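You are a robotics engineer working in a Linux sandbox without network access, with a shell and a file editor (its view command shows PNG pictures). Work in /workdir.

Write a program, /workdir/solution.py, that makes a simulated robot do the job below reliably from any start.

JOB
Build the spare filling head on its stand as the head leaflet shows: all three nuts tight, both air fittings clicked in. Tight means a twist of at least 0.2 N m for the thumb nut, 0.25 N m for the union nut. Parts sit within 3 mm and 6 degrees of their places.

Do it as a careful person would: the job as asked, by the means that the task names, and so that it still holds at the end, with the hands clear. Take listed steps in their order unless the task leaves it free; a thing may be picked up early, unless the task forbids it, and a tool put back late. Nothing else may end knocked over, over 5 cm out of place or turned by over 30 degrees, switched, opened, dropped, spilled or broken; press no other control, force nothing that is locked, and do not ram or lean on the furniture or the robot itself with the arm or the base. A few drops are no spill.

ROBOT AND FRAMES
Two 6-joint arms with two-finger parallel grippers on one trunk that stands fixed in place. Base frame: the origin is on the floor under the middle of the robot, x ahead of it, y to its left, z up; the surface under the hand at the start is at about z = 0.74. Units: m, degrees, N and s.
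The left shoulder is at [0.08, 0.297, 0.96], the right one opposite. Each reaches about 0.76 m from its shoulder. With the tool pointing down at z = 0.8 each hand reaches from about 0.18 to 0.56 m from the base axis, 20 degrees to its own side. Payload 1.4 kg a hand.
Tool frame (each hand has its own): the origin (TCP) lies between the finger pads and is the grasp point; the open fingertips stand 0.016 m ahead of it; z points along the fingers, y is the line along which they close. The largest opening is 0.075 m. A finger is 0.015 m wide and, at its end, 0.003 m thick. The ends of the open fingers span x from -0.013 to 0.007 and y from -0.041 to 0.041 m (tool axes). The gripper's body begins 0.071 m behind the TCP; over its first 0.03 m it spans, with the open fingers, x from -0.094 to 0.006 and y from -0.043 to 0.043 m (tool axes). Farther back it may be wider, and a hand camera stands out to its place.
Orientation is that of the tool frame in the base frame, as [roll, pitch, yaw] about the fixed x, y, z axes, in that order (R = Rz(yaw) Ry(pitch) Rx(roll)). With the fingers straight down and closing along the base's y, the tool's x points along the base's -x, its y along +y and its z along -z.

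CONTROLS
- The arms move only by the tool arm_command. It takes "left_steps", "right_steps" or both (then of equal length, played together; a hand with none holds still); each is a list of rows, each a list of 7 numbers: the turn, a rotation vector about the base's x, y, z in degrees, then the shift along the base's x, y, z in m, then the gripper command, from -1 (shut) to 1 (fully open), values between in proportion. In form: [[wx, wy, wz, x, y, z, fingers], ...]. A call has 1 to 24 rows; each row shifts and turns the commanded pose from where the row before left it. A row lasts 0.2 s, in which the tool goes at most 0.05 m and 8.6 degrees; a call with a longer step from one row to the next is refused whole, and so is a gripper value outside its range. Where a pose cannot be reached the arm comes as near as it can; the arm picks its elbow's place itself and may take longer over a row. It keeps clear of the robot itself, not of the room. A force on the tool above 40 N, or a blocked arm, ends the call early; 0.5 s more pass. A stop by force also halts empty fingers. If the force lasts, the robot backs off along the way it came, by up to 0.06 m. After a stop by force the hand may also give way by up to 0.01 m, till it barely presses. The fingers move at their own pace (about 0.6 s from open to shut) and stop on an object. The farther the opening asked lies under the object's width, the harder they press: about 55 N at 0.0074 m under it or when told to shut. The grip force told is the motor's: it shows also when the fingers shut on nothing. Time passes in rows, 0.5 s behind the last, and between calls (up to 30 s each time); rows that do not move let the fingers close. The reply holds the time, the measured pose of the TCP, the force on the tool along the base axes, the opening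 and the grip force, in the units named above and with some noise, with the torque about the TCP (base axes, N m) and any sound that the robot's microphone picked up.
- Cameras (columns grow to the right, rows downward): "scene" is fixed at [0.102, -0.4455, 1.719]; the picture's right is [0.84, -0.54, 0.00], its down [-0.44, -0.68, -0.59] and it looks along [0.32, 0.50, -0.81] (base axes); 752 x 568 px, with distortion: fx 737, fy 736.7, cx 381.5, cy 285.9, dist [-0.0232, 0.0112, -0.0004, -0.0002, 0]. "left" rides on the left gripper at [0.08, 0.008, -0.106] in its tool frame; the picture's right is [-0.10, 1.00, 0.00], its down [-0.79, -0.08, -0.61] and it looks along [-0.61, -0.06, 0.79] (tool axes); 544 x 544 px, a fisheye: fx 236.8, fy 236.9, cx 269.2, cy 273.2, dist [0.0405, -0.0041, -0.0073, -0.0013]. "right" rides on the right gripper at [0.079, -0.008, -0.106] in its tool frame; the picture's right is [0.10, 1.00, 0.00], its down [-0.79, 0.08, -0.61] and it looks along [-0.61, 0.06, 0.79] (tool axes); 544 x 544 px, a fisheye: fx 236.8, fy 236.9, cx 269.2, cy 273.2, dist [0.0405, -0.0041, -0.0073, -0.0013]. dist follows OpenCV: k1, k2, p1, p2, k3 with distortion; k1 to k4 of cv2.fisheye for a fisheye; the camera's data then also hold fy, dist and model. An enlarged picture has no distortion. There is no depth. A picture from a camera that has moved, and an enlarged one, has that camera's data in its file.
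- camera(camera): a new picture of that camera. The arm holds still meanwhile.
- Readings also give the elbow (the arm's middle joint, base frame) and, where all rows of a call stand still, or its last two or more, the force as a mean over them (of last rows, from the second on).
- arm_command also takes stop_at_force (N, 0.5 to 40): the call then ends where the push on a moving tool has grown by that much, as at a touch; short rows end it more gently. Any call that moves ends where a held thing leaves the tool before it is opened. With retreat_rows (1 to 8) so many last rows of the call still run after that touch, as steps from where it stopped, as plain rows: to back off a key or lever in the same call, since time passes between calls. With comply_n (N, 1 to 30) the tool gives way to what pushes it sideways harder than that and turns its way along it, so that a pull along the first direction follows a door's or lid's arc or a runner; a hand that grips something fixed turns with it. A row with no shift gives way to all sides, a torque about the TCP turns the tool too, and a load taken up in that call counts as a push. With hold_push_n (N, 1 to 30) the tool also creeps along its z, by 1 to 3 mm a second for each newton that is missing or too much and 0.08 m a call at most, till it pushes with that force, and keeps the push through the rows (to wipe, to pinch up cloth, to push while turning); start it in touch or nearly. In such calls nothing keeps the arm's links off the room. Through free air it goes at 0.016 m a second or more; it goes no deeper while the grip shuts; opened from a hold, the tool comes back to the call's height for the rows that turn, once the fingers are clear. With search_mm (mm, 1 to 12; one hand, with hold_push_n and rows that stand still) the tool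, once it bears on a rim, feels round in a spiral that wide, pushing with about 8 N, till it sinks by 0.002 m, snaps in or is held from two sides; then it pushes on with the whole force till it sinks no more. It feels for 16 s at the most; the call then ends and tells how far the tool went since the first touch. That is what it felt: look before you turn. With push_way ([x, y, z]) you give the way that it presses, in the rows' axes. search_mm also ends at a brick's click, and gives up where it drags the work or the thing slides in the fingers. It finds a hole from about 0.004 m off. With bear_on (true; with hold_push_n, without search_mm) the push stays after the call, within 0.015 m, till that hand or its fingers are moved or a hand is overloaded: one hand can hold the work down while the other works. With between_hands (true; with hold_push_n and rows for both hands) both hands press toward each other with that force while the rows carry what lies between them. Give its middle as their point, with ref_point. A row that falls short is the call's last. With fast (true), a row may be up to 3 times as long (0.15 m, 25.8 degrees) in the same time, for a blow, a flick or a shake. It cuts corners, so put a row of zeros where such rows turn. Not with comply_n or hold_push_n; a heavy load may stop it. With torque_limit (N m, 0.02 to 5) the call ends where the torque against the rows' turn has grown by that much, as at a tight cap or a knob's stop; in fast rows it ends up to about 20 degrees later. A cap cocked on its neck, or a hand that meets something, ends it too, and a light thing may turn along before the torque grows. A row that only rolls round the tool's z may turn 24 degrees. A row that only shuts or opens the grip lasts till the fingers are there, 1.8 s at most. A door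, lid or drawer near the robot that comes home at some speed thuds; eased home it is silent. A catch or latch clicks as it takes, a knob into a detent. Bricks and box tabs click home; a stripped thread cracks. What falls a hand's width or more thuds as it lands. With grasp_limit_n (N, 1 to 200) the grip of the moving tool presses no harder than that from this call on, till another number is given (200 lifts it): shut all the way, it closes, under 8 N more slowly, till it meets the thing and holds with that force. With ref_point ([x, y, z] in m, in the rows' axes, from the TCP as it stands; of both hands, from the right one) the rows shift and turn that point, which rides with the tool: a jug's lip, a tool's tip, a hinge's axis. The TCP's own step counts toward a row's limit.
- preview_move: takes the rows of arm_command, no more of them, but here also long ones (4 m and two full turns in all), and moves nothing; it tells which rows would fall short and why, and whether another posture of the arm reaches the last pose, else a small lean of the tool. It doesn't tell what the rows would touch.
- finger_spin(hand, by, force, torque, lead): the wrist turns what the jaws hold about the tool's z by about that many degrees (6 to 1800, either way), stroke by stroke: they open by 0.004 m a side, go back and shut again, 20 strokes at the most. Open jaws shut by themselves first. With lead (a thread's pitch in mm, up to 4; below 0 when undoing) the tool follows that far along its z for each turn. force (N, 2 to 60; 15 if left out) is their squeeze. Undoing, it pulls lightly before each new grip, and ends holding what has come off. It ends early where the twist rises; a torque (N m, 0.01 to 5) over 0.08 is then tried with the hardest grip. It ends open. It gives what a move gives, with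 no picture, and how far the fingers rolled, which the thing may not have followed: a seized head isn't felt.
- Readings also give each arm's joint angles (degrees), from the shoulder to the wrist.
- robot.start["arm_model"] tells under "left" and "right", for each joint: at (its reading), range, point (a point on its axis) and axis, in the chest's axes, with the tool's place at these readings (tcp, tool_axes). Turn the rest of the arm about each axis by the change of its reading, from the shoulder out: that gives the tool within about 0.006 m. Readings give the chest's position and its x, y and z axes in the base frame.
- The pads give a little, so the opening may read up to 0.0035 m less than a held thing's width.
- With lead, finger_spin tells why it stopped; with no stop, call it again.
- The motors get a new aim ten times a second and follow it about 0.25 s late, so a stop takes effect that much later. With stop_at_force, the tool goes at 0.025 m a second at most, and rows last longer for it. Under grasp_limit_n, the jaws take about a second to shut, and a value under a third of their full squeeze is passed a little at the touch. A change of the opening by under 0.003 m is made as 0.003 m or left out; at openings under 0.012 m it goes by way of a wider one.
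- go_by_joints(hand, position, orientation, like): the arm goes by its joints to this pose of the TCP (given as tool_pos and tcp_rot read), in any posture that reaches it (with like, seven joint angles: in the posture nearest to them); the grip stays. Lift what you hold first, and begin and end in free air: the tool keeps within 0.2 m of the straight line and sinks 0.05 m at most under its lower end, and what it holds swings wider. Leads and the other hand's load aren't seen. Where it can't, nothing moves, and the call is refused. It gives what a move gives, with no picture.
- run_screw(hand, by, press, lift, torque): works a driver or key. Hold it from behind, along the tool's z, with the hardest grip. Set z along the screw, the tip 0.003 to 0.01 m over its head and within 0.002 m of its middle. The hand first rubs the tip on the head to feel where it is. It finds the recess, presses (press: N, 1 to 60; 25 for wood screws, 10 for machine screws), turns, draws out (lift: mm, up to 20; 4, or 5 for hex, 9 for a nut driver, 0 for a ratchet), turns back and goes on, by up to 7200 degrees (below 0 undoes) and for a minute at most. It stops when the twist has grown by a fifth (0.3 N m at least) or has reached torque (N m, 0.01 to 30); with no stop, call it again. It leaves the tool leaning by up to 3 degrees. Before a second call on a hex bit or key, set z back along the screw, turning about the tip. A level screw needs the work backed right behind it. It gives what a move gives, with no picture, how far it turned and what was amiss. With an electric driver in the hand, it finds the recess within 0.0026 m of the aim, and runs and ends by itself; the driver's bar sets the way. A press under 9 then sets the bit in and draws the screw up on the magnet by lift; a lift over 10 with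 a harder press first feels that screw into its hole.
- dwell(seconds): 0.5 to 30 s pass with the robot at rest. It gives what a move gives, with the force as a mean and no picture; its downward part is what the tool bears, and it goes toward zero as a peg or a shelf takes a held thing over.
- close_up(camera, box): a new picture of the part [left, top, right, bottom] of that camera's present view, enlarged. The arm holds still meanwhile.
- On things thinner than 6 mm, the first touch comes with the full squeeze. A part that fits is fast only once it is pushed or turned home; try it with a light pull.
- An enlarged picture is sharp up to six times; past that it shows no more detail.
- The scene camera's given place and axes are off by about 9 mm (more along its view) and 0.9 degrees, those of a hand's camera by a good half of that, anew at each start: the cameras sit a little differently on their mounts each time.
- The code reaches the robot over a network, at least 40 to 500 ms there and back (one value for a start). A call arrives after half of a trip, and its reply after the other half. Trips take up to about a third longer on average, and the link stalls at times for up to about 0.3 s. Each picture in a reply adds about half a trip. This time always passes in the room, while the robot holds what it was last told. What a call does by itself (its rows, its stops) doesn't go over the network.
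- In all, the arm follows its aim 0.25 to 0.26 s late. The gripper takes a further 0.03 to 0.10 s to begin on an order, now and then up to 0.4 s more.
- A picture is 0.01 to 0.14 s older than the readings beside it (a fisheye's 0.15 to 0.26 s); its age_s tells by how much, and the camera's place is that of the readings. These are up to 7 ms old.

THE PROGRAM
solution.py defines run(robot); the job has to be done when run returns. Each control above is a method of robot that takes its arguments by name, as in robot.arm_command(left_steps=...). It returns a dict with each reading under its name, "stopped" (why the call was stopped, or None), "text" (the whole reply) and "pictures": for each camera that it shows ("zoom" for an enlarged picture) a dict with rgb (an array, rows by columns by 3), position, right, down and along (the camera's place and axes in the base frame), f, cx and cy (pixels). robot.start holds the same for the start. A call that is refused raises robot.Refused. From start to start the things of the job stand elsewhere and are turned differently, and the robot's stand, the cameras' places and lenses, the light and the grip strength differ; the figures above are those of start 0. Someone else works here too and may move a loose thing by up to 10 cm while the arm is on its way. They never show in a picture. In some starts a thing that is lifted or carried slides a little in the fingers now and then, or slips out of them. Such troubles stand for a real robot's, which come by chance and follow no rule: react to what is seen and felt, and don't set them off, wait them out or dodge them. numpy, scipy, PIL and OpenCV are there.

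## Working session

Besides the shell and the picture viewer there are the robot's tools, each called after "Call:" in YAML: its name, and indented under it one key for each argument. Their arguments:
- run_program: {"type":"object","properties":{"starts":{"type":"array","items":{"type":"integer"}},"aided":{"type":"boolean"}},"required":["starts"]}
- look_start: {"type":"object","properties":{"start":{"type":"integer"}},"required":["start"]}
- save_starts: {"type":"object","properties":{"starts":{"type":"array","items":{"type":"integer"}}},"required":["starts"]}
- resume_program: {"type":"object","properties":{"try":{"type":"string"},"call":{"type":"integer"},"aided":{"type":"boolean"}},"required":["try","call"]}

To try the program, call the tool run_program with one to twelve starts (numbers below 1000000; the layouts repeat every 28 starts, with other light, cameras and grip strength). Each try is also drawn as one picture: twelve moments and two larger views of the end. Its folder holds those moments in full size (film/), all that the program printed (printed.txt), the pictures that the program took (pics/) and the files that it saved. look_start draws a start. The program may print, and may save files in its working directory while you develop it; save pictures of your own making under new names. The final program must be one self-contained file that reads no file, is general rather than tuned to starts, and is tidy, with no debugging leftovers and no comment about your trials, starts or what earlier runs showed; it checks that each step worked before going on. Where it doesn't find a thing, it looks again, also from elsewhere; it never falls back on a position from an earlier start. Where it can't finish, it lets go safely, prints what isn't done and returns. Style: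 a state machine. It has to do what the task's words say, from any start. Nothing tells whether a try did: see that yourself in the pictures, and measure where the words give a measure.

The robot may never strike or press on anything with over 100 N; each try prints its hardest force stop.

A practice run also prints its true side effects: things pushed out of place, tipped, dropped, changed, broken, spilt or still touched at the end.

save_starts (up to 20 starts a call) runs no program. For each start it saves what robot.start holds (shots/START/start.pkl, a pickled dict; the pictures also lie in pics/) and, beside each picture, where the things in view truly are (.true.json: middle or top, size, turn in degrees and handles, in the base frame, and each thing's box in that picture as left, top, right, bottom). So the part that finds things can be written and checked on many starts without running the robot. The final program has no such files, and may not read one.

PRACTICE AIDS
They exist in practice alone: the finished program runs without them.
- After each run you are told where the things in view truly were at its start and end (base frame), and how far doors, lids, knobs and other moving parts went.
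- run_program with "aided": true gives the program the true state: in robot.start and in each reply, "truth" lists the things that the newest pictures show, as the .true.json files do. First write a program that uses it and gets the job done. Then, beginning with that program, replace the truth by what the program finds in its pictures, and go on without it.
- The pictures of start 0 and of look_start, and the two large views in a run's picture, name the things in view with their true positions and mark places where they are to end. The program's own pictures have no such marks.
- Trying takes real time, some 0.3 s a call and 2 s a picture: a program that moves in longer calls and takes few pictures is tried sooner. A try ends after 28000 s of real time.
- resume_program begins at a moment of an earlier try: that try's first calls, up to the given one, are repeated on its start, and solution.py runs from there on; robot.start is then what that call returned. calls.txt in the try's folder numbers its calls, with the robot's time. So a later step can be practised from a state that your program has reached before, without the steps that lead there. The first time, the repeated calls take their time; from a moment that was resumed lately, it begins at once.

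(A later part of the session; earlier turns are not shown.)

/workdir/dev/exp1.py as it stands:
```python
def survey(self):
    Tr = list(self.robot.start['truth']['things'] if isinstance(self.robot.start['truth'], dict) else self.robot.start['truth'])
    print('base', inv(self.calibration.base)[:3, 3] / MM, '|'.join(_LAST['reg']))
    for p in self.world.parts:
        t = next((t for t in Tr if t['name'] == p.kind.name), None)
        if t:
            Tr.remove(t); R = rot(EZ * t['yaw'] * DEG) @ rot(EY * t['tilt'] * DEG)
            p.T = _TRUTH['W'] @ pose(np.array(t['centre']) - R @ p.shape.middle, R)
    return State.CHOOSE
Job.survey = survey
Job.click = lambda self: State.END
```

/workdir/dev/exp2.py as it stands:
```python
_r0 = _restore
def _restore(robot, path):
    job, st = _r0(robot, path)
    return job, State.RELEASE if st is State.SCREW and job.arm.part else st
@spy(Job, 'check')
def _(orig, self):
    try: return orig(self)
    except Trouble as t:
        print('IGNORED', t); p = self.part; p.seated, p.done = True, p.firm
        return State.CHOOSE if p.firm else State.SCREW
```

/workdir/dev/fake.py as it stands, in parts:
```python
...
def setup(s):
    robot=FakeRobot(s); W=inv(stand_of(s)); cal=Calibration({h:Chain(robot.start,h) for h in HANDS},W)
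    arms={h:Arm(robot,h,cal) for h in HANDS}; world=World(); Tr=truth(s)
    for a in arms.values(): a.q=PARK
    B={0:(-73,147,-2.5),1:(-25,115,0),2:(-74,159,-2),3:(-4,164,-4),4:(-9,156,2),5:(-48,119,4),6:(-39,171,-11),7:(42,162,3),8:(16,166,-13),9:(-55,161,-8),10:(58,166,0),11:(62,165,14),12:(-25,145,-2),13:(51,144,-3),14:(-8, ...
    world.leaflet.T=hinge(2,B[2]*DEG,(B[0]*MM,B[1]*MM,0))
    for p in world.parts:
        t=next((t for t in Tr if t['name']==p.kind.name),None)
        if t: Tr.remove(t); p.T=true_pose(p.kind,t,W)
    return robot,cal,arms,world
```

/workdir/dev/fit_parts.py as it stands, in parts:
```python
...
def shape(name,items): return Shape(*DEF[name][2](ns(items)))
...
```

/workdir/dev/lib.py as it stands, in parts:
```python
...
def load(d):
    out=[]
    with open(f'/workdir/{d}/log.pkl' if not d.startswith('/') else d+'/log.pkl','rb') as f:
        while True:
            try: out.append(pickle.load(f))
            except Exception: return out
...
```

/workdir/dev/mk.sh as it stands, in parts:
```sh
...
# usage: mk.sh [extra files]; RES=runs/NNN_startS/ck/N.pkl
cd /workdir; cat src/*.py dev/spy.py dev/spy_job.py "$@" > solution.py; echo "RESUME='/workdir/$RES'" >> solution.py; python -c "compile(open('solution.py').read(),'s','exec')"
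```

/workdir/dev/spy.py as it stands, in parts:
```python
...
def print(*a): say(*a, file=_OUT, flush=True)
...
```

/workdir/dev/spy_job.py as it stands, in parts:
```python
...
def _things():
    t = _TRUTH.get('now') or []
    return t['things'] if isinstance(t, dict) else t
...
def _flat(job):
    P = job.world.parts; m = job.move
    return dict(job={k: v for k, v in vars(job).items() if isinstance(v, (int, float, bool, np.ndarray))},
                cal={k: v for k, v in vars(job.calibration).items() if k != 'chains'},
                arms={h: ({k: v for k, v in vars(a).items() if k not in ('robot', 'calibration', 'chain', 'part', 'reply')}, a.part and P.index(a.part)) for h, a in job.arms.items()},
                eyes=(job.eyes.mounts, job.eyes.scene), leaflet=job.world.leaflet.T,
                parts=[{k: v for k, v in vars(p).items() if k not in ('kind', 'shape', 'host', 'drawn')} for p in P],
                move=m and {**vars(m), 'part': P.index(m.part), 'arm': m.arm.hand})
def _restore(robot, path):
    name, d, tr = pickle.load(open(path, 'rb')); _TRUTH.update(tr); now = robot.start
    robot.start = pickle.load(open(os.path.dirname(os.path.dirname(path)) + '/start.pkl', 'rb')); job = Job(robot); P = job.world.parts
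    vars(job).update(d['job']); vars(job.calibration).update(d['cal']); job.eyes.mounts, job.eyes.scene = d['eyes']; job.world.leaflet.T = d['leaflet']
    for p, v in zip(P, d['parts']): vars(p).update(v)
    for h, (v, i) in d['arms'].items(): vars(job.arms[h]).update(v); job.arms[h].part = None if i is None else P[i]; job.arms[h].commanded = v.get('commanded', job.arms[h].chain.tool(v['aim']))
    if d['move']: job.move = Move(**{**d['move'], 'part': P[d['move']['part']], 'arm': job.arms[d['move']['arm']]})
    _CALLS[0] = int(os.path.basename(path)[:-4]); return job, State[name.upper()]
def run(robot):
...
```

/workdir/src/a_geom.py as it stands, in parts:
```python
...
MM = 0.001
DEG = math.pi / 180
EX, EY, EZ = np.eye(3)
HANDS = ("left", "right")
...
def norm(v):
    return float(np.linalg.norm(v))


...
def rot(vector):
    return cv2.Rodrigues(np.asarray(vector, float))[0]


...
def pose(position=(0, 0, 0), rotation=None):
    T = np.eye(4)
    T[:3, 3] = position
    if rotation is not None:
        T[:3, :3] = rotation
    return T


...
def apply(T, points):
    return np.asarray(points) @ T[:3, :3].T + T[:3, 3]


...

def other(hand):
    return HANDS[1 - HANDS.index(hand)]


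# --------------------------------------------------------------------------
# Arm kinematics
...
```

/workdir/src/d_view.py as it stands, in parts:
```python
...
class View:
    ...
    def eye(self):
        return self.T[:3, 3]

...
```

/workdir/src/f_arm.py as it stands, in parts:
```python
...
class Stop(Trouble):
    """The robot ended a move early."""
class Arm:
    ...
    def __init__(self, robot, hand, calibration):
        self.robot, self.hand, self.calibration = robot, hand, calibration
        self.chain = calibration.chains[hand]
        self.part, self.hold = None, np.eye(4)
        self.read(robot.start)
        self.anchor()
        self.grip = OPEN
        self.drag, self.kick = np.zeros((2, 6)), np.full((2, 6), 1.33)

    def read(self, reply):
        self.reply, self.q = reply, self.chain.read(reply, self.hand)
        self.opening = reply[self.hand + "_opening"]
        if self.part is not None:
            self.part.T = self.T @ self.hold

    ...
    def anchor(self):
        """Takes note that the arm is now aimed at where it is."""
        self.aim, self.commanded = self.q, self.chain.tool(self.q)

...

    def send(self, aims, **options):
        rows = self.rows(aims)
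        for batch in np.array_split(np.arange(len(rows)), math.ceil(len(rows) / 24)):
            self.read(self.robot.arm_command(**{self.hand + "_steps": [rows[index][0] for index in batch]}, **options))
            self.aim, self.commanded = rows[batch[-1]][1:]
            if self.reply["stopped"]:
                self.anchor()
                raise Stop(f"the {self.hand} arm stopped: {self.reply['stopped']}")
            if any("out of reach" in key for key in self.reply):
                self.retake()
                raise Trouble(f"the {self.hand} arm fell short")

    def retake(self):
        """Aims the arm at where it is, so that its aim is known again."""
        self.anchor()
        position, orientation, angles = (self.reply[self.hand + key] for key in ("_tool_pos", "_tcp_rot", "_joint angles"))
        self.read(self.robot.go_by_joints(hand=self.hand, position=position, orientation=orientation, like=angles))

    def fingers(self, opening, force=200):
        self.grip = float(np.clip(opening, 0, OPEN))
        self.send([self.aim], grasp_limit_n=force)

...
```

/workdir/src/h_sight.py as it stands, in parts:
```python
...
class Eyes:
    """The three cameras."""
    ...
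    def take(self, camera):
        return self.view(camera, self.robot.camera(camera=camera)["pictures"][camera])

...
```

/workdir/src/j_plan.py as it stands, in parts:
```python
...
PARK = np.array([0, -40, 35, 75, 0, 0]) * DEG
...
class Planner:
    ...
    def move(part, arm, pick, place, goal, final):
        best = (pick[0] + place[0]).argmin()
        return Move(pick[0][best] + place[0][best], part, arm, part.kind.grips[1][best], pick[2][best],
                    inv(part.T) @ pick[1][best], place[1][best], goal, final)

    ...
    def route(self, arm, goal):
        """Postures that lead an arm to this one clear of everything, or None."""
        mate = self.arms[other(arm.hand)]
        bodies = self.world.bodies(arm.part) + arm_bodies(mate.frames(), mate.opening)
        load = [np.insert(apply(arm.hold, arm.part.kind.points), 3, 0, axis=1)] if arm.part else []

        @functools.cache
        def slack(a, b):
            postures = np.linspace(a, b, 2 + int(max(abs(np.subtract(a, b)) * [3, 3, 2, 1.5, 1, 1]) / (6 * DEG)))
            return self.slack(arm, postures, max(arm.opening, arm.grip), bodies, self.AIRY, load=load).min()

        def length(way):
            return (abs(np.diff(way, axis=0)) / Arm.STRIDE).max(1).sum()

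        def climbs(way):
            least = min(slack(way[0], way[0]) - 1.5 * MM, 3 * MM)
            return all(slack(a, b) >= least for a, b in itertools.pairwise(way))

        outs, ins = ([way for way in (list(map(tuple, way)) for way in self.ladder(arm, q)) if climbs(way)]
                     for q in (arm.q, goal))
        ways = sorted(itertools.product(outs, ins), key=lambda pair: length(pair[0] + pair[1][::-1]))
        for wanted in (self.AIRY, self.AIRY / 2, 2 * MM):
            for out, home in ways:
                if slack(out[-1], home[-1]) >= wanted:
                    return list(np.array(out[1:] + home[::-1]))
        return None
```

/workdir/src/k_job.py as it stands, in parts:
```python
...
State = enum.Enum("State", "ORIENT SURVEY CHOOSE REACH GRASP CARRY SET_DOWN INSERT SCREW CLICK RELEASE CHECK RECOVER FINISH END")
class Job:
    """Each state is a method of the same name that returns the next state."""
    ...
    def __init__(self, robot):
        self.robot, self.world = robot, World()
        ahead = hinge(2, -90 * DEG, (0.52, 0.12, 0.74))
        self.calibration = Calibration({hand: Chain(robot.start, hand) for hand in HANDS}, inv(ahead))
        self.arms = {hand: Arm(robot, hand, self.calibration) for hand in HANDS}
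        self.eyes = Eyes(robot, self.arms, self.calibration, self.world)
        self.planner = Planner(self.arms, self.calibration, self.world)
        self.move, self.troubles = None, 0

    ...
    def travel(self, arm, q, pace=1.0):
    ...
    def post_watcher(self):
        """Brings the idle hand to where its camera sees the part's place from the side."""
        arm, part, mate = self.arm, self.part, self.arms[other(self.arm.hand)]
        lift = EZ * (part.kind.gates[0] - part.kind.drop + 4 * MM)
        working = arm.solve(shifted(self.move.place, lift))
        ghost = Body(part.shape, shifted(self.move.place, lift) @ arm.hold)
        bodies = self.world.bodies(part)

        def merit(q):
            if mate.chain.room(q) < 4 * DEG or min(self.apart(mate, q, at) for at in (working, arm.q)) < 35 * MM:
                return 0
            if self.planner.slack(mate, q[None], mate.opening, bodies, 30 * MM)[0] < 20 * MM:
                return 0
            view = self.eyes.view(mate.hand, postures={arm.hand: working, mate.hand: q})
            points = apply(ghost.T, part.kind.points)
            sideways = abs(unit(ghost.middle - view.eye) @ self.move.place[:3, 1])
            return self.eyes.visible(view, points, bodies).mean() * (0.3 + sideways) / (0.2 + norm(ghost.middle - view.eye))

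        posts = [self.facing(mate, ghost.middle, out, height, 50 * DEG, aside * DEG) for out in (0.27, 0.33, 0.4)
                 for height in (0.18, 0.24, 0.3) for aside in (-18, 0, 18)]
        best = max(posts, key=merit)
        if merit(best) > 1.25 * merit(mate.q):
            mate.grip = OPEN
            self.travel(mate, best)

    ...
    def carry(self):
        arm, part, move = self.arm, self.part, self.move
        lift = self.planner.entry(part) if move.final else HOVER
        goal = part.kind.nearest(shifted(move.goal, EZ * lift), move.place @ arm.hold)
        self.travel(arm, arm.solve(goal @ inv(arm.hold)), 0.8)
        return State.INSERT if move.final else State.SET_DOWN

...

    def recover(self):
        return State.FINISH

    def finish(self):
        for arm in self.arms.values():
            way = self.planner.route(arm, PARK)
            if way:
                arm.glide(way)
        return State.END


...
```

```bash
cd /workdir; cat > dev/show.sh <<'EOF'
#!/bin/bash
# usage: show.sh RUN [from-call [to-call]]
awk -v a=${2:-0} -v b=${3:-999999} '/^[A-Z_]+ call /{c=$3} c>=a && c<=b' /workdir/runs/$1/dev.txt | grep -v "fingers \[0.0[0-9]\]\|settle" | sed -e 's/  */ /g; s/\[ /[/g; s/ \]/]/g; s/; the commanded pose is now the measured one//; s/mm [0-9.]*°//g' | sed -E 's/([0-9]\.[0-9])[0-9]([] ])/\1\2/g' | cut -c1-${W:-230}
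EOF
chmod +x dev/show.sh; dev/show.sh 016_start0 | grep -v "fingers \[0. 33" | tail -45
```

```text
RELEASE call 365 t 417.9 cpu 0
CHECK call 368 t 422.0 cpu 0
 measure #1 l 0.61/565 1.2|r 0.69/1327 3.3|s 0.70/1017 1.7 sup 0.77/398 moved [-0.2 0.1 -0.2] [0.5 0.0 -0.0] off [-0.2 0.2 6.7] [0.5 0.0 0.] true-est [0.3 -0.1 0.3] tilt 0 yaw -178 foot 107
SCREW call 371 t 422.0 cpu 1
 stroke False 17 M 0.0 true-est [0.3 -0.1 -0.7] tilt 0 yaw 12 foot 106
 stroke False 17 M 0.0 true-est [0.3 -0.1 -0.7] tilt 0 yaw -157 foot 106
 stroke False 17 M 0.0 true-est [0.3 -0.1 -1.7] tilt 0 yaw 34 foot 105
 stroke False 17 M 0.0 true-est [0.3 -0.1 -1.7] tilt 0 yaw -134 foot 105
 stroke False 17 M 0.0 true-est [0.3 -0.1 -2.7] tilt 0 yaw 56 foot 104
 stroke False 17 M 0.0 true-est [0.3 -0.1 -3.7] tilt 0 yaw -113 foot 103
 stroke False 17 M 0.0 true-est [0.3 -0.1 -3.7] tilt 0 yaw 78 foot 103
 stroke False 17 M 0.1 true-est [0.3 -0.1 -4.7] tilt 0 yaw -91 foot 102
 stroke False 17 M 0.0 true-est [0.3 -0.1 -4.7] tilt 0 yaw 101 foot 102
 stroke False 17 M 0.1 true-est [0.3 -0.1 -5.7] tilt 0 yaw -69 foot 101
 stroke False 17 M 0.0 true-est [0.3 -0.1 -5.7] tilt 0 yaw 122 foot 101
 stroke False 17 M 0.0 true-est [0.3 -0.1 -6.7] tilt 0 yaw -47 foot 100
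 !! 460 {'stopped': 'stopped in row 7 (left hand): the torque grew by the amount asked'}
 stroke True 13 M -0.3 true-est [0.3 -0.1 -6.7] tilt 0 yaw -168 foot 100
 fingers [0] 24.8 54.2
 wrench True 1 [-0.0 -0.1 -0.3] M [-0.14, 0.06, 0.0] true-est [0.3 -0.1 -6.7] tilt 0 yaw -168 foot 100
CHECK call 465 t 668.0 cpu 2
 measure #2 l 0.59/786 1.1|r(NO) 0.17/1404 2.8|s 0.70/996 1.7 sup 0.88/222 moved [-0.2 0.2 -0.7] [0.3 -0.2 -0.] off [-0.1 0.3 -0.7] [0.3 -0.2 0.] true-est [0.2 -0.2 0.7] tilt 0 yaw -168 foot 100
CHOOSE call 468 t 668.0 cpu 2
REACH call 468 t 668.0 cpu 3 thumb nut left final cost 0.1 tilt 30
 eye_on #3 True sup 0.87/274 [1.8 1.7 0.8] [0.4 -0.5 0.0] true-est [-1.9 -1.7 -0.9] tilt 0 yaw -118 foot 0
GRASP call 470 t 673.9 cpu 3
 eye_on #4 True sup 0.79/283 [-0.9 -0.2 0.4] [-0.3 0.6 -0.] true-est [-1. -1.5 -1.3] tilt 0 yaw -118 foot 0
 fingers [0 200] 24.5 54.9
CARRY call 491 t 711.5 cpu 3
 !! 492 {'stopped': 'stopped in row 6 (left hand): the held thing left the tool'}
CARRY: the left arm stopped: stopped in row 6 (left hand): the held thing left the tool
RECOVER call 492 t 713.5 cpu 3
FINISH call 492 t 713.5 cpu 3
```

```bash
cd /workdir && grep settle runs/016_start0/dev.txt | cut -c1-150; cat > dev/t.py <<'EOF'
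from lib import *
L=load('runs/016_start0')
S=[x for x in L if x[0]=='send']
for x in S[::12]: print(x[7]['t'], x[7]['right_joint angles'], x[7]['right_tool_pos'])
for x in [x for x in L if x[0]=='nudge']: print((x[3]/DEG).round(2), ((x[4]-x[2])/DEG).round(2))
print(S[-4][7]['text'][:300]); print(S[-3][7]['text'][:900])
EOF
python dev/t.py
```

```text
   settle left False [-0.95  0.65 -0.58] -> [-0.69 -0.02 -1.07] [ 0.07  1.23 -2.51] 15.8s
   settle left False [-1.54 -0.18 -0.67] -> [-1.28  0.11 -0.69] [-0.2   1.45 -1.89] 14.6s
418.9 [18.8, 3.2, 0.0, 127.2, 2.2, 71.6, -16.2] [0.4303, -0.1311, 0.9193]
457.9 [18.8, 3.2, 0.0, 127.2, 2.1, 71.6, -16.2] [0.4305, -0.1311, 0.9198]
503.4 [18.8, 3.1, 0.0, 127.2, 2.1, 71.5, -16.2] [0.4307, -0.1308, 0.9205]
549.5 [18.8, 3.1, 0.0, 127.2, 2.0, 71.5, -16.2] [0.4308, -0.1307, 0.9209]
588.5 [18.8, 3.1, 0.0, 127.2, 2.0, 71.5, -16.2] [0.4309, -0.1302, 0.9214]
635.9 [18.8, 3.0, 0.0, 127.2, 2.0, 71.5, -16.2] [0.4311, -0.1301, 0.9216]
673.9 [18.7, 3.0, 0.0, 127.2, 1.9, 71.4, -16.3] [0.4311, -0.1305, 0.9215]
697.8 [18.7, 3.0, 0.0, 127.3, 1.9, 71.4, -16.3] [0.431, -0.1305, 0.9214]
t: 711.5
left_tool_pos: [0.4335, 0.1725, 0.7894]
left_tcp_rot: [-178.1, 27.9, 176.1]
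left_wrist_force: [1.0, -0.3, -0.1]
left_moment: [0.02, -0.04, -0.04]
left_opening: 0.0245
left_grasp_force: 54.8
left_joint angles: [19.6, 26.7, 0.0, 120.5, 5.3, 95.5, 14.0]
left_elbow: [0.1899, 0.2531, 1.196]
righ
t: 713.5
left_tool_pos: [0.4391, 0.1648, 0.8761]
left_tcp_rot: [-177.3, 27.1, 177.5]
left_wrist_force: [-0.8, 1.2, -1.9]
left_moment: [-0.03, -0.11, 0.08]
left_opening: 0.0
left_grasp_force: 42.0
left_joint angles: [20.1, 17.8, 0.0, 109.6, 25.8, 95.3, 15.7]
left_elbow: [0.1551, 0.2651, 1.2111]
right_tool_pos: [0.431, -0.1306, 0.9213]
right_tcp_rot: [-179.8, 50.5, -136.6]
right_wrist_force: [0.2, -0.5, -0.4]
right_moment: [-0.02, 0.01, 0.0]
right_opening: 0.0745
right_grasp_force: 0.1
right_joint angles: [18.7, 3.0, 0.0, 127.3, 1.9, 71.4, -16.3]
right_elbow: [0.092, -0.2888, 1.2239]
left joints allow a turn about the tool's z of: [140.0, -100.0]
chest position: [-0.0002, 0.0, 0.9602]
chest axes: [[1.0, 0.0, 0.0], [0.0, 1.0, 0.0], [0.0, 0.0, 1.0]]
stopped in row 6 (left hand): the held thing left the tool; the commanded pose is now the measured one
```

View /workdir/runs/016_start0/ov/004.jpg

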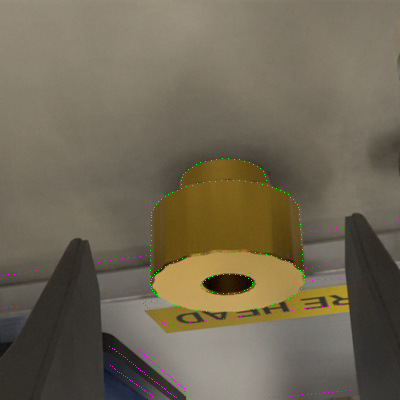

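```bash
cd /workdir && cat > dev/t.py <<'EOF'
from lib import *
L=load('runs/016_start0')
G=[x for x in L if x[0]=='glide']
for x in G[2:5]+G[13:25]: print(len(x[3]), ((x[3][-1]-x[2])/DEG).round(1), 'err',((x[4]-x[3][-1])/DEG).round(2), (x[5]/DEG).round(1)[:,3:].tolist())
S=[x for x in L if x[0]=='send']
k=[i for i,x in enumerate(S) if x[7]['stopped']][0]
for x in S[k:k+5]: print(x[1],(x[6]/DEG).round(2), x[7]['left_moment'])
print(S[k][7]['text'][-300:])
EOF
python dev/t.py
```

```text
2 [-0.1 -0.5  7.8 -7.  -0.  -0.2] err [-0.02 -0.15 -0.64  0.34  0.05 -0.26] [[0.6, 0.1, 0.2], [-0.1, 0.0, 0.1]]
17 [   2.9    0.4    0.2    0.9   20.7 -166.5] err [-0.06  0.21 -1.19  0.68  0.11  0.31] [[0.7, 0.1, 0.2], [-0.1, 0.0, 0.1]]
17 [   2.7    0.3    0.2    0.9   20.6 -166.6] err [-0.06  0.25 -1.09  0.48  0.21  0.11] [[0.7, 0.1, 0.2], [-0.2, 0.0, 0.1]]
17 [   2.8    0.3    0.3    0.8   20.6 -166.5] err [-0.06  0.15 -1.1   0.33  0.2  -0.  ] [[0.7, 0.1, 0.4], [-0.6, 0.0, 0.1]]
17 [   2.6    0.3    0.2    0.9   20.6 -166.4] err [-0.05  0.4  -1.38  0.27  0.21  0.11] [[0.7, 0.1, 0.4], [-0.6, 0.0, 0.1]]
2 [ 0.  -0.2 -6.   6.2  0.   0. ] err [-0.02  0.59  0.35 -1.02  0.08 -2.47] [[0.7, 0.1, 0.4], [-0.7, 0.0, 0.1]]
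5 [-10.1 -23.2  67.6 -65.6   9.3 -36.2] err [-0.03  0.11  0.09  0.21  0.14 -2.85] [[0.7, 0.1, 0.4], [-0.7, 0.0, 0.1]]
2 [ 0.   4.2  1.2 -6.3 -0.5  2.6] err [ 0.01  0.03  0.39 -0.56  0.42 -3.32] [[0.7, 0.1, 0.4], [-0.7, 0.0, 0.1]]
1 [ 0.   0.   0.  -0.1 -0.5  3.3] err [ 0.07 -0.01 -0.   -0.71  0.36 -3.21] [[0.6, 0.1, 0.4], [-0.7, 0.0, 0.1]]
1 [ 0.   0.   0.   0.7 -0.5  3.2] err [ 0.02  0.01 -0.04 -0.16  0.52 -3.35] [[0.6, 0.1, 0.4], [-0.7, 0.0, 0.2]]
1 [ 0.   0.   0.   0.2 -0.6  3.4] err [ 0.    0.02 -0.05 -0.07  0.48 -3.14] [[0.6, 0.1, 0.4], [-0.7, 0.0, 0.3]]
1 [ 0.   0.   0.   0.1 -0.5  3.1] err [ 0.01  0.01  0.    0.16  0.48 -3.24] [[0.6, 0.1, 0.4], [-0.7, 0.0, 0.4]]
1 [ 0.   0.   0.  -0.2 -0.5  3.2] err [-0.08 -0.04  0.   -0.6   0.51 -2.96] [[0.6, 0.1, 0.4], [-0.7, 0.0, 0.5]]
1 [ 0.   0.   0.   0.6 -0.3  2.9] err [ 0.06 -0.01 -0.03  0.04  0.29 -3.02] [[0.6, 0.1, 0.4], [-0.7, 0.0, 0.6]]
1 [ 0.   0.   0.   0.  -0.4  3. ] err [ 0.01 -0.   -0.02 -0.04  0.44 -3.13] [[0.6, 0.1, 0.4], [-0.7, 0.0, 0.7]]
stroke [ -9.67  49.57 -31.1   66.31  -3.99  34.39] [-0.03, 0.01, -0.32]
fingers [ -9.62  49.51 -31.03  66.19  -3.91  33.71] [-0.2, 0.26, -0.3]
wrench [ -9.77  49.63 -31.2   66.28  -4.07  33.93] [-0.14, 0.06, 0.08]
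relax [ -9.72  49.6  -31.17  66.24  -3.91  33.6 ] [-0.12, 0.13, -0.33]
fingers [ -9.68  49.62 -31.19  66.2   -3.89  31.49] [0.01, -0.02, -0.07]
[0.092, -0.2888, 1.2239]
left joints allow a turn about the tool's z of: [80.0, -150.0]
chest position: [-0.0002, 0.0, 0.9602]
chest axes: [[1.0, 0.0, 0.0], [0.0, 1.0, 0.0], [0.0, 0.0, 1.0]]
stopped in row 7 (left hand): the torque grew by the amount asked; the commanded pose is now the measured one
```

```bash
cd /workdir && python - <<'EOF'
p='src/f_arm.py'; s=open(p).read()
a=s.index('    def send(self'); b=s.index('    def fingers(self')
s=s[:a]+'''    def send(self, aims, **options):
        rows = self.rows(aims)
        for batch in np.array_split(np.arange(len(rows)), math.ceil(len(rows) / 24)):
            reply = self.robot.arm_command(**{self.hand + "_steps": [rows[index][0] for index in batch]}, **options)
            self.read(reply)
            self.mate.read(reply)
            self.aim, self.commanded = rows[batch[-1]][1:]
            if reply["stopped"] or any("out of reach" in key for key in reply):
                self.retake()
                raise Stop(f"the {self.hand} arm {reply['stopped'] or 'fell short'}")

    def retake(self):
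        """Aims the arm at where it is, so that its aim is known again."""
        self.anchor()
        position, orientation, angles = (self.reply[self.hand + key] for key in ("_tool_pos", "_tcp_rot", "_joint angles"))
        self.read(self.robot.go_by_joints(hand=self.hand, position=position, orientation=orientation, like=angles))

'''+s[b:]
s=s.replace("self.part, self.hold = None, np.eye(4)","self.mate, self.part, self.hold = None, None, np.eye(4)")
open(p,'w').write(s)
for p in ('src/j_plan.py','src/k_job.py'):
    s=open(p).read()
    s=s.replace("self.arms[other(arm.hand)]","arm.mate").replace("self.arms[other(self.arm.hand)]","self.arm.mate")
    s=s.replace('''        self.eyes = Eyes(robot''','''        self.arms["left"].mate, self.arms["right"].mate = self.arms["right"], self.arms["left"]
        self.eyes = Eyes(robot''')
    s=s.replace('''    def recover(self):
        return State.FINISH
''','''    def recover(self):
        arm, part = self.arm, self.part
        if arm.part and arm.opening > max(self.move.width - 6 * MM, 0.8 * MM):
            return State.FINISH
        if arm.part:
            arm.carry(None)
            part.T = None
        self.travel(arm, PARK)
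        return State.CHOOSE
''')
    open(p,'w').write(s)
p='src/a_geom.py'; s=open(p).read()
s=s.replace('''def other(hand):
    return HANDS[1 - HANDS.index(hand)]


''','')
open(p,'w').write(s)
p='dev/spy_job.py'; s=open(p).read()
s=s.replace("('robot', 'calibration', 'chain', 'part', 'reply')","('robot', 'calibration', 'chain', 'part', 'reply', 'mate')")
s=s.replace("    _CALLS[0] = int(os.path.basename","    for a in job.arms.values(): a.reply = now if 't' in now else a.reply\n    _CALLS[0] = int(os.path.basename")
open(p,'w').write(s)
p='dev/fake.py'; s=open(p).read()
s=s.replace("    for a in arms.values(): a.q=PARK\n","    for a in arms.values(): a.q=PARK\n    arms['left'].mate,arms['right'].mate=arms['right'],arms['left']\n")
open(p,'w').write(s)
open('dev/exp1.py','w').write('''def survey(self):
    Tr = []
    for c in ('scene', 'left', 'right'):
        self.eyes.take(c); Tr += _things()
    for p in self.world.parts:
        for t in Tr:
            if p.T is None and t['name'] == p.kind.name and all(norm(o.middle - apply(_TRUTH['W'], t['centre'])) > 0.012 for o in self.world.parts if o.T is not None):
                R = rot(EZ * t['yaw'] * DEG) @ rot(EY * t['tilt'] * DEG); print('found', t)
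                p.T = _TRUTH['W'] @ pose(np.array(t['centre']) - R @ p.shape.middle, R)
    if next(p for p in self.world.parts if not p.done).T is None: return State.FINISH
    return State.CHOOSE
Job.survey = survey
Job.click = lambda self: State.END
''')
EOF
RES=runs/016_start0/ck/368.pkl dev/mk.sh dev/exp1.py dev/exp2.py
```

```text
(no output)
```

Call:
resume_program:
  try: "016_start0"
  call: 368
  aided: true

```text
start 0: the program ran to its end; ended at 869 s after 246 calls; force stops 0; side effects: valve body is still touched; picture: runs/017_start0/film.png
truly, at the start (base frame, m): drip dish middle [0.557, -0.096, 0.749], turned 171.0 degrees; buffer middle [0.402, 0.273, 0.746], turned -84.0 degrees; buffer middle [0.493, 0.273, 0.746], turned 1.0 degrees; carrier plate middle [0.313, 0.089, 0.748], turned -92.0 degrees; valve body middle [0.429, -0.318, 0.779], turned 57.0 degrees; nozzle liner middle [0.53, 0.497, 0.791], turned -167.0 degrees; valve stem middle [0.285, 0.477, 0.789], turned -171.0 degrees; valve spring middle [0.448, -0.021, 0.753], turned -109.0 degrees; valve gasket middle [0.355, -0.17, 0.75], turned -90.0 degrees; air cylinder middle [0.547, -0.222, 0.764], turned 103.0 degrees; cap gripper middle [0.585, 0.17, 0.78], turned -110.0 degrees; photo eye middle [0.382, 0.212, 0.763], turned -123.0 degrees; thumb nut middle [0.42, 0.085, 0.75], turned -170.0 degrees; thumb nut middle [0.436, 0.173, 0.75], turned -118.0 degrees; union nut middle [0.621, -0.345, 0.757], turned -31.0 degrees; blue air fitting middle [0.431, 0.22, 0.748], turned -166.0 degrees
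truly, at the end (base frame, m): drip dish middle [0.514, 0.085, 0.757], turned -90.0 degrees; buffer middle [0.515, 0.004, 0.824], turned -119.0 degrees; carrier plate middle [0.515, 0.12, 0.838], turned -90.0 degrees; valve body middle [0.176, -0.299, 0.956], turned 61.0 degrees; nozzle liner middle [0.53, 0.497, 0.791], turned -167.0 degrees; valve stem middle [0.285, 0.477, 0.789], turned -171.0 degrees; valve spring middle [0.448, -0.021, 0.753], turned -109.0 degrees; valve gasket middle [0.355, -0.17, 0.75], turned -90.0 degrees; air cylinder middle [0.547, -0.222, 0.764], turned 103.0 degrees; cap gripper middle [0.585, 0.17, 0.78], turned -110.0 degrees; photo eye middle [0.382, 0.212, 0.763], turned -123.0 degrees; thumb nut middle [0.515, 0.235, 0.85], turned -172.0 degrees; thumb nut middle [0.515, 0.005, 0.857], turned 107.0 degrees; union nut middle [0.621, -0.345, 0.757], turned -31.0 degrees; blue air fitting middle [0.431, 0.22, 0.748], turned -166.0 degrees; black air fitting middle [0.321, 0.339, 0.747], turned 47.0 degrees
done 6 troubles 1 cpu 11
```

```bash
cd /workdir; dev/show.sh 017_start0 | grep -v "fingers \[0. 33\|stroke False 17" | tail -62
```

```text
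CHECK call 368 t 422.0 cpu 0
 measure #1 l 0.61/565 1.2|r 0.69/1327 3.3|s 0.70/1017 1.7 sup 0.77/398 moved [-0.2 0.1 -0.2] [0.5 0.0 -0.0] off [-0.2 0.2 6.7] [0.5 0.0 -0.] true-est [0.3 -0.1 0.3] tilt 0 yaw -178 foot 107
SCREW call 371 t 422.0 cpu 1
 !! 460 {'stopped': 'stopped in row 8 (left hand): the torque grew by the amount asked'}
 stroke True 13 M 0.0 true-est [0.3 -0.1 -6.7] tilt 0 yaw -168 foot 100
 fingers [0] 24.8 53.7
 wrench True 6 [-0.4 -0.1 -4.3] M [0.22, -0.29, 0.5] true-est [0.3 -0.1 -6.7] tilt 0 yaw -172 foot 100
CHECK call 471 t 676.2 cpu 2
 measure #2 l 0.58/829 1.5|r 0.68/1428 4.2|s 0.68/988 1.4 sup 0.76/329 moved [-0.2 0.3 -0.5] [0.2 -0.2 0.] off [-0.2 0.3 -0.5] [0.2 -0.2 0.] true-est [0.3 -0.3 0.6] tilt 0 yaw -172 foot 100
CHOOSE call 474 t 676.2 cpu 2
REACH call 474 t 676.2 cpu 3 thumb nut left final cost 0.1 tilt 30
 eye_on #3 True sup 0.83/273 [1.4 2.0 0.9] [0.5 -0.3 -0.2] true-est [-1.5 -2.1 -0.9] tilt 0 yaw -118 foot 0
GRASP call 476 t 682.2 cpu 3
 eye_on #4 True sup 0.81/282 [0.5 -0.0 -0.4] [0.4 0.2 0.0] true-est [-2. -2. -0.4] tilt 0 yaw -118 foot 0
 fingers [0 200] 24.5 54.8
CARRY call 482 t 690.0 cpu 3
INSERT call 483 t 694.9 cpu 3
 measure #5 l 0.52/500 3.0|r 0.58/1023 3.0 sup 0.73/237 moved [-2.1 2.4 0.1] [0.2 0.1 0.0] off [-5.2 2.8 21.1] [-0.2 0.4 0.] true-est [1.1 -1.9 -0.] tilt 1 yaw -134 foot 121
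 measure #6 l 0.50/446 1.2|r 0.58/1041 2.6 sup 0.72/240 moved [1.6 -1.2 0.3] [-0.0 0.5 -0.0] off [1.8 -0.9 18.0] [-0.2 0.7 -0.] true-est [-0. -1.1 -0.] tilt 1 yaw -134 foot 118
 measure #7 l 0.56/441 1.3|r 0.58/1007 2.4 sup 0.74/242 moved [-0.3 0.4 -0.2] [0.1 -0.4 0.0] off [0.2 1.3 18.0] [-0.3 -0.6 0.] true-est [0.9 -2.4 -0.] tilt 1 yaw -134 foot 118
 measure #8 l 0.54/438 1.7|r 0.58/1028 2.3 sup 0.76/242 moved [-0.5 0.1 0.1] [0.0 -0.1 -0.] off [0.0 0.8 17.9] [-0.4 -0.6 -0.] true-est [1.1 -1.9 0.1] tilt 1 yaw -134 foot 118
 press [1] [0.] F [-1.9, 2.0, 2.4] off [-0.9 0.5 11.4] [-0.8 -0.2 -0.]
 press [3] [0.6] F [-2.6, 1.9, 6.3] off [-0.2 0.1 5.7] [-1.0 0.1 -0.]
RELEASE call 507 t 717.2 cpu 5
CHECK call 510 t 721.3 cpu 5
 measure #9 l 0.50/515 1.9|r 0.52/1147 1.2 sup 0.79/342 moved [-0.7 1.6 -0.0] [0.0 -0.4 -0.0] off [-0.6 1.6 6.9] [0.0 -0.4 0.] true-est [0.7 -1.6 0.1] tilt 0 yaw -134 foot 107
SCREW call 512 t 721.3 cpu 5
 stroke True 13 M 0.1 true-est [0.7 -1.6 0.1] tilt 0 yaw 97 foot 107
 fingers [0] 24.8 53.2
 wrench True 4 [0.1 0.0 -0.2] M [-0.13, 0.17, 0.0] true-est [0.7 -1.6 0.1] tilt 0 yaw 97 foot 107
CHECK call 526 t 754.3 cpu 6
 measure #10 r 0.62/421 1.7|s 0.52/944 1.1 sup 0.26/202 moved [-2.1 -0.5 4.1] [1.3 -0.9 0.] off [0. 0. 0.] [0. -0. 0.] true-est [0. -0. 7.] tilt 0 yaw 97 foot 107
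IGNORED the thumb nut is not seen where it should be
CHOOSE call 528 t 754.3 cpu 6
REACH call 528 t 754.3 cpu 6 valve body right final cost 0.4 tilt 40
 eye_on #11 True sup 0.53/441 [0.2 -0.5 0.6] [-0.3 -0.4 0.2] true-est [-0.2 0.5 -0.6] tilt 0 yaw 57 foot 0
GRASP call 530 t 760.1 cpu 7
 eye_on #12 True sup 0.48/445 [-0.1 0.0 -0.5] [-0.2 -0.0 0.0] true-est [-0.1 0.5 -0.] tilt 0 yaw 57 foot 0
 fingers [0 200] 48.6 54.6
CARRY call 536 t 768.4 cpu 7
INSERT call 538 t 775.1 cpu 7
 measure #13 l 0.45/1116 0.5|r 0.50/1124 1.2|s 0.49/592 1.4 sup 0.43/812 moved [-1.1 0.7 -6.7] [1.4 0.4 1.4] off [3.2 -6.5 60.7] [0.8 -0.7 1.7] true-est [0.3 -1. -0.6] tilt 2 yaw 91 foot 105
 measure #14 l 0.45/1333 0.6|r 0.52/1126 0.6|s 0.45/584 1.4 sup 0.44/863 moved [-0.0 0.2 0.1] [-1.0 0.0 -0.6] off [0.0 -0.7 52.5] [-1.2 0.2 -0.6] true-est [0.8 -2.3 -0.4] tilt 1 yaw 89 foot 97
 measure #15 l 0.49/1475 1.0|r 0.48/1162 0.8|s 0.47/678 1.8 sup 0.42/843 moved [0.1 0.0 0.5] [1.4 1.4 1.5] off [-0. -1.7 33.4] [0.7 1.0 1.5] true-est [0.3 0.1 -1.4] tilt 2 yaw 90 foot 76
 measure #16 l 0.49/1442 1.0|r 0.47/1170 0.5|s 0.45/655 1.6 sup 0.42/800 moved [0.0 0.7 -0.1] [0.8 -0.3 -0.6] off [0.9 -1.2 39.3] [0.1 -0.6 -0.5] true-est [0.5 -0.8 -0.2] tilt 1 yaw 88 foot 83
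 measure #17 l 0.44/1276 0.3|r 0.46/1139 0.9|s 0.49/564 1.2 sup 0.43/992 moved [0.3 -0.5 -0.1] [-2.9 -1.5 -0.8] off [2.1 -1.2 53.3] [-2.6 -1.6 -0.8] true-est [1. -2.7 -0.2] tilt 3 yaw 89 foot 96
 !! 611 {'stopped': 'stopped in row 2 (right hand): the arm was blocked', 'stops so far': 1}
 !! 612 {'stops so far': 1}
INSERT: the right arm stopped in row 2 (right hand): the arm was blocked
RECOVER call 612 t 859.8 cpu 11
FINISH call 612 t 859.8 cpu 11
 !! 613 {'stops so far': 1}
 !! 614 {'stops so far': 1}
```

```bash
cd /workdir && grep settle runs/017_start0/dev.txt | tail -5 | cut -c1-150; cat > dev/t.py <<'EOF'
from lib import *
L=load('runs/017_start0')
S=[x for x in L if x[0]=='send']
for x in S:
    t=x[7]['t']; h=x[2]
    if 722<t<755 or 775<t<812 or t>850: print(t,x[1],h[0],len(x[5]),(x[6]/DEG).round(1),'aim-q',((x[5][-1]-x[6])/DEG).round(1), 'dq',((x[6]-x[3])/DEG).round(1), x[7][h+'_wrist_force'], x[7][h+'_moment'][2])
EOF
python dev/t.py | sed -e 's/  */ /g; s/\[ /[/g'
```

```text
   settle right True [-0.16  0.22  0.11] -> [-0.16  0.22  0.11] [-0.15 -0.13 -0.18] 0.0s
   settle right False [-3.61  6.62  4.64] -> [-0.74  0.88  6.54] [ 0.15 -0.13  0.  ] 11.6s
   settle right False [-0.67  1.4   6.35] -> [-1.46  3.39 25.95] [0.68 0.45 0.01] 15.9s
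   settle right False [-1.19  4.17  7.17] -> [-1.44  3.33 19.41] [ 0.72  0.37 -0.04] 15.1s
   settle right False [-3.49  4.2   4.24] -> [-1.42 -0.61  5.43] [-0.34  0.1   0.  ] 17.1s
727.4 glide l 24 [0.7 -40.4 35.3 74.6 -0.5 0.9] aim-q [-0.7 0.2 -0.5 0.5 0.5 -0.9] dq [33.9 -89.7 70. 25.7 -3.7 5.4] [-0.6, 2.1, -1.6] -0.04
732.2 glide r 21 [25.9 63.5 -60.3 74.5 38.8 -70.1] aim-q [0. -0.3 -1.1 0.1 0. -0.1] dq [7.1 60.5 -97.6 72.6 20.2 -53.8] [2.7, 1.3, 0.0] 0.02
735.4 glide r 11 [25.8 61.7 -49.9 66. 38.8 -70.2] aim-q [0.1 -0.5 -1.1 0.3 0. -0. ] dq [-0. -1.9 10.4 -8.5 -0. -0.1] [4.7, 2.0, 0.4] -0.02
737.1 fingers r 1 [25.8 61.7 -49.9 65.2 38.5 -70.3] aim-q [0.1 -0.5 -1.1 1.1 0.3 0. ] dq [-0. -0. 0. -0.8 -0.3 -0.1] [2.3, 0.9, -0.6] 0.01
744.5 stroke r 25 [42.3 58.5 -43.5 59.9 -37.7 65.4] aim-q [0.4 3.4 -2.7 4.6 -0.1 1.9] dq [16.4 -3.2 6.4 -5.3 -76.2 135.7] [-5.6, -6.1, 1.4] 0.1
745.7 fingers r 1 [42.3 58.5 -43.5 59.9 -37.8 65.5] aim-q [0.4 3.4 -2.7 4.6 -0.1 1.8] dq [0. -0. 0. -0. -0.1 0.1] [-1.8, -3.8, 1.7] 0.12
746.7 wrench r 2 [42.2 58.4 -43.5 59.8 -37.9 65.6] aim-q [0.1 1.6 -1.8 1.8 -0.4 1.2] dq [-0.1 -0.1 -0. -0.1 -0.1 0.1] [0.3, -1.1, 1.0] 0.07
747.7 wrench r 2 [42.1 58.4 -43.5 59.8 -37.9 65.6] aim-q [0.1 1.5 -1.8 1.8 -0.6 1.3] dq [-0.1 0. -0. -0. 0. 0. ] [-0.8, -0.6, 1.3] 0.04
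748.6 wrench r 2 [42.1 58.4 -43.5 59.8 -37.9 65.6] aim-q [0.1 1.5 -1.8 1.8 -0.5 1.3] dq [-0. 0. -0. -0. -0. -0.] [-0.1, 0.0, 1.3] 0.07
749.6 wrench r 2 [42.1 58.4 -43.5 59.8 -37.9 65.6] aim-q [0. 1.5 -1.8 1.8 -0.6 1.3] dq [0. -0. 0. -0. 0. -0.] [0.6, -0.4, 1.9] 0.03
750.3 relax r 1 [42.2 58.3 -43.4 59.7 -37.9 65.5] aim-q [-0.1 -0. -0.3 0.2 -0.2 0.1] dq [0.1 -0.1 0.1 -0.1 -0. -0.1] [7.2, 6.8, 3.4] -0.04
751.7 fingers r 1 [42.1 58.3 -43.5 59.8 -37.9 65.4] aim-q [-0. -0.1 -0.2 0.1 -0.2 0.2] dq [-0.1 0.1 -0.1 0.1 0. -0.1] [0.9, 0.5, 0.2] 0.01
754.3 glide r 10 [42.1 58.4 -48.7 65.1 -37.9 65.4] aim-q [0. 0.2 -2.2 1.5 -0.2 0. ] dq [-0. 0. -5.2 5.3 -0. -0. ] [1.6, 1.2, 0.3] 0.03
775.1 glide r 27 [42.2 47.3 -36.6 40.3 -7.9 8.1] aim-q [-0.4 0. -1.9 -2.4 0.3 0.2] dq [45. 40. -83.7 41.8 -7.7 9.3] [1.6, 1.5, -1.7] 0.01
778.5 glide l 14 [-2. 1.7 39.4 4.6 -15.6 13.7] aim-q [0. 0. -0.5 -0.1 0. -0. ] dq [-2.4 42.1 4.3 -70. -15.1 12.8] [-0.2, 0.7, -0.8] 0.03
782.0 glide r 9 [41.7 50.2 -40.9 43.4 -7.3 9.9] aim-q [0. -0.5 -2.2 -1.5 -0.6 -0.1] dq [-0.5 2.8 -4.4 3.1 0.6 1.8] [-2.4, -2.5, -3.5] 0.05
782.9 nudge r 2 [41.6 50.1 -40.6 42.7 -7.8 9.8] aim-q [0.1 -0.9 -1.4 -1.6 -0. -0.1] dq [-0.1 -0.1 0.3 -0.7 -0.5 -0.1] [5.0, 5.3, -0.6] -0.04
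783.9 nudge r 2 [41.6 50.1 -40.4 42.4 -7.7 9.7] aim-q [-0. -0.9 -1.4 -1.4 -0.1 0. ] dq [0. -0. 0.2 -0.3 0.1 -0.1] [7.1, 5.6, 2.5] -0.02
784.8 nudge r 2 [41.6 50.1 -40.4 42.1 -7.6 9.7] aim-q [0. -1. -1.4 -1.2 -0.2 0. ] dq [-0. 0. 0. -0.3 0.1 -0. ] [2.8, 2.2, -3.2] -0.03
785.8 nudge r 2 [41.6 50.1 -40.3 42.2 -7.4 9.7] aim-q [0. -1. -1.5 -1.2 -0.3 0. ] dq [-0. -0. 0.1 0.1 0.2 0. ] [3.4, 3.5, -1.0] 0.0
786.8 nudge r 2 [41.6 50.1 -40.5 42.4 -7.5 9.7] aim-q [-0. -1. -1.3 -1.4 -0.2 0. ] dq [0. 0. -0.2 0.2 -0.1 0. ] [1.9, 1.4, -3.4] 0.0
787.8 nudge r 2 [41.7 50.1 -40.5 42.4 -7.5 9.8] aim-q [-0.1 -1. -1.4 -1.4 -0.2 -0.1] dq [0.1 -0. 0. 0. -0.1 0.1] [-0.6, -0.2, -3.2] 0.0
788.8 nudge r 2 [41.6 50.1 -41.3 42.4 -7.5 9.7] aim-q [0. -1. -0.6 -1.4 -0.3 0. ] dq [-0. 0. -0.7 0. 0. -0.1] [0.1, 1.3, -2.9] -0.01
789.8 nudge r 2 [41.7 50.1 -40.5 42.4 -7.6 9.8] aim-q [-0. -0.9 -1.5 -1.5 -0.2 -0. ] dq [0. -0. 0.8 -0. -0.1 0. ] [4.0, 3.6, -1.8] -0.01
790.7 nudge r 2 [41.6 50.1 -40.4 42.4 -7.6 9.7] aim-q [0.1 -0.9 -1.5 -1.4 -0.2 0.1] dq [-0.1 -0. 0.1 -0. 0. -0. ] [6.9, 5.7, 1.0] 0.0
791.7 nudge r 2 [41.6 50.1 -40.4 42.2 -7.5 9.7] aim-q [0. -1. -0.7 -1.9 -0.2 0. ] dq [-0. 0. 0. -0.2 0.1 -0. ] [4.0, 4.8, 0.5] -0.03
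792.6 nudge r 2 [41.6 50.1 -39.8 41.2 -7.5 9.9] aim-q [0. -0.9 -1.3 -1. -0.2 -0.1] dq [-0. -0. 0.6 -1. -0. 0.2] [4.0, 4.4, -1.4] -0.02
793.6 nudge r 2 [41.6 50.1 -39.7 41.1 -7.5 9.8] aim-q [-0. -1. -0.8 -1.3 -0.1 -0. ] dq [0. -0. 0.1 -0.1 0. -0.1] [5.3, 4.9, 0.3] 0.02
795.4 nudge r 2 [41.9 49.7 -38. 39.4 -8. 8.9] aim-q [0.1 -1.2 -2.4 0.1 -0.2 0.1] dq [0.3 -0.3 1.7 -1.7 -0.5 -0.9] [7.4, 7.3, -1.3] -0.03
797.2 glide r 6 [41.9 49.8 -38.3 39.7 -8. 8.9] aim-q [-0. -1. -2.6 0.2 -0.2 -0. ] dq [0. 0.1 -0.3 0.3 0. 0. ] [1.5, 1.2, -4.3] 0.01
798.2 nudge r 2 [41.9 49.6 -37. 38.7 -7.9 8.9] aim-q [-0. -1.8 -2. -0.1 -0.3 -0. ] dq [0. -0.2 1.3 -1. 0.1 0. ] [7.8, 7.0, -2.1] -0.01
800.1 glide r 7 [41.9 49.7 -38.3 40. -8. 8.9] aim-q [-0. -1.1 -2.3 -0.3 -0.2 -0. ] dq [0. 0.1 -1.3 1.3 -0.1 0. ] [0.2, 0.7, -4.3] -0.04
801.1 nudge r 2 [41.9 49.6 -38.2 39.9 -8. 9. ] aim-q [-0. -1.8 -0.8 -1.3 -0.2 -0.1] dq [0. -0.1 0.1 -0.1 -0. 0.1] [6.7, 5.4, -2.3] 0.0
802.9 glide r 6 [41.9 49.7 -38.5 40.2 -8. 8.9] aim-q [0. -1.1 -2.1 -0.5 -0.3 0.1] dq [-0. 0.1 -0.3 0.3 0. -0.1] [0.2, 0.8, -3.8] -0.02
803.8 nudge r 2 [41.9 49.6 -38.4 40.1 -8. 9. ] aim-q [0. -1.8 -0.8 -1.4 -0.2 -0. ] dq [-0. -0. 0.1 -0.1 -0. 0. ] [4.5, 4.1, -2.0] -0.02
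805.6 glide r 6 [41.9 49.7 -38.8 40.5 -8. 8.9] aim-q [-0. -1. -1.9 -0.8 -0.2 0.1] dq [0. 0. -0.4 0.4 0. -0.1] [1.6, 3.1, -3.3] 0.01
806.6 nudge r 2 [41.8 49.3 -37.4 39.2 -7.9 8.9] aim-q [0.1 -1.3 -2.2 -0.3 -0.3 -0. ] dq [-0.1 -0.3 1.5 -1.3 0.1 0. ] [6.6, 6.9, -2.1] -0.02
807.5 nudge r 2 [41.9 49.4 -36.1 38. -7.9 9. ] aim-q [-0.1 -1. -2. -0.2 -0.2 0. ] dq [0.1 0. 1.3 -1.2 0. 0.1] [3.3, 4.2, -3.2] 0.0
808.5 nudge r 2 [41.9 49.3 -35. 37. -8. 9.1] aim-q [-0.1 -0.9 -1.8 -0.3 -0.2 -0. ] dq [0.1 -0. 1.1 -1. -0.1 0.1] [5.2, 5.3, -2.7] -0.01
809.5 nudge r 2 [42. 49.3 -33.9 36. -8. 9.1] aim-q [-0. -1. -1.8 -0.2 -0.3 -0.1] dq [0. 0. 1.1 -1. 0. -0. ] [5.5, 5.9, -1.8] -0.02
852.7 glide r 11 [42. 47.6 -35.1 37.7 -8.3 9. ] aim-q [0. -1.3 -0.9 -1.4 -0.2 -0. ] dq [0.2 -5.3 10.7 -8.1 -0. -0.8] [3.5, 4.9, 0.6] -0.02
853.7 nudge r 2 [41.9 47.7 -35.6 39.1 -8.1 8.9] aim-q [0.1 -1. -0.9 -2.7 -0.3 0. ] dq [-0.1 0.1 -0.5 1.4 0.2 -0.1] [3.9, 3.6, -0.2] 0.02
855.1 nudge r 2 [42.2 47.5 -34.5 36.7 -8.7 9.3] aim-q [-0.1 -0.8 -2.1 -0.2 0.2 -0.3] dq [0.3 -0.2 1.1 -2.4 -0.6 0.4] [7.0, 6.8, 2.0] -0.04
856.2 nudge r 2 [41.8 47.5 -34.9 38. -8. 8.9] aim-q [0.2 -1. -1.4 -1.7 -0.5 0. ] dq [-0.4 -0. -0.4 1.2 0.7 -0.4] [4.5, 4.0, 0.4] -0.02
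857.6 nudge r 2 [42.3 47.4 -34.5 37.2 -8.9 9.2] aim-q [-0.2 -0.9 -1.7 -1. 0.4 -0.2] dq [0.5 -0.1 0.4 -0.7 -0.9 0.3] [5.8, 5.8, 1.4] -0.02
859.8 nudge r 2 [41.9 47.6 -35.1 38.8 -7.9 9. ] aim-q [0.1 -1.1 -1. -2.6 -0.6 -0.1] dq [-0.4 0.1 -0.6 1.6 1. -0.2] [2.0, 1.9, 1.2] 0.02
863.2 glide l 14 [-0.1 -40.5 35.1 74.3 -0.1 -0.7] aim-q [0.1 0.4 -0.3 0.8 0.1 0.7] dq [1.9 -42.2 -4.1 69.8 15.5 -14.5] [0.1, -2.3, 0.6] 0.07
868.6 glide r 24 [0.2 -39.9 34.6 76. -0.3 -0.1] aim-q [-0.2 -0.4 -0.2 -1.4 0.3 0.1] dq [-41.8 -87.4 69.6 37.2 7.6 -9.1] [1.6, -0.2, -1.0] 0.04
```

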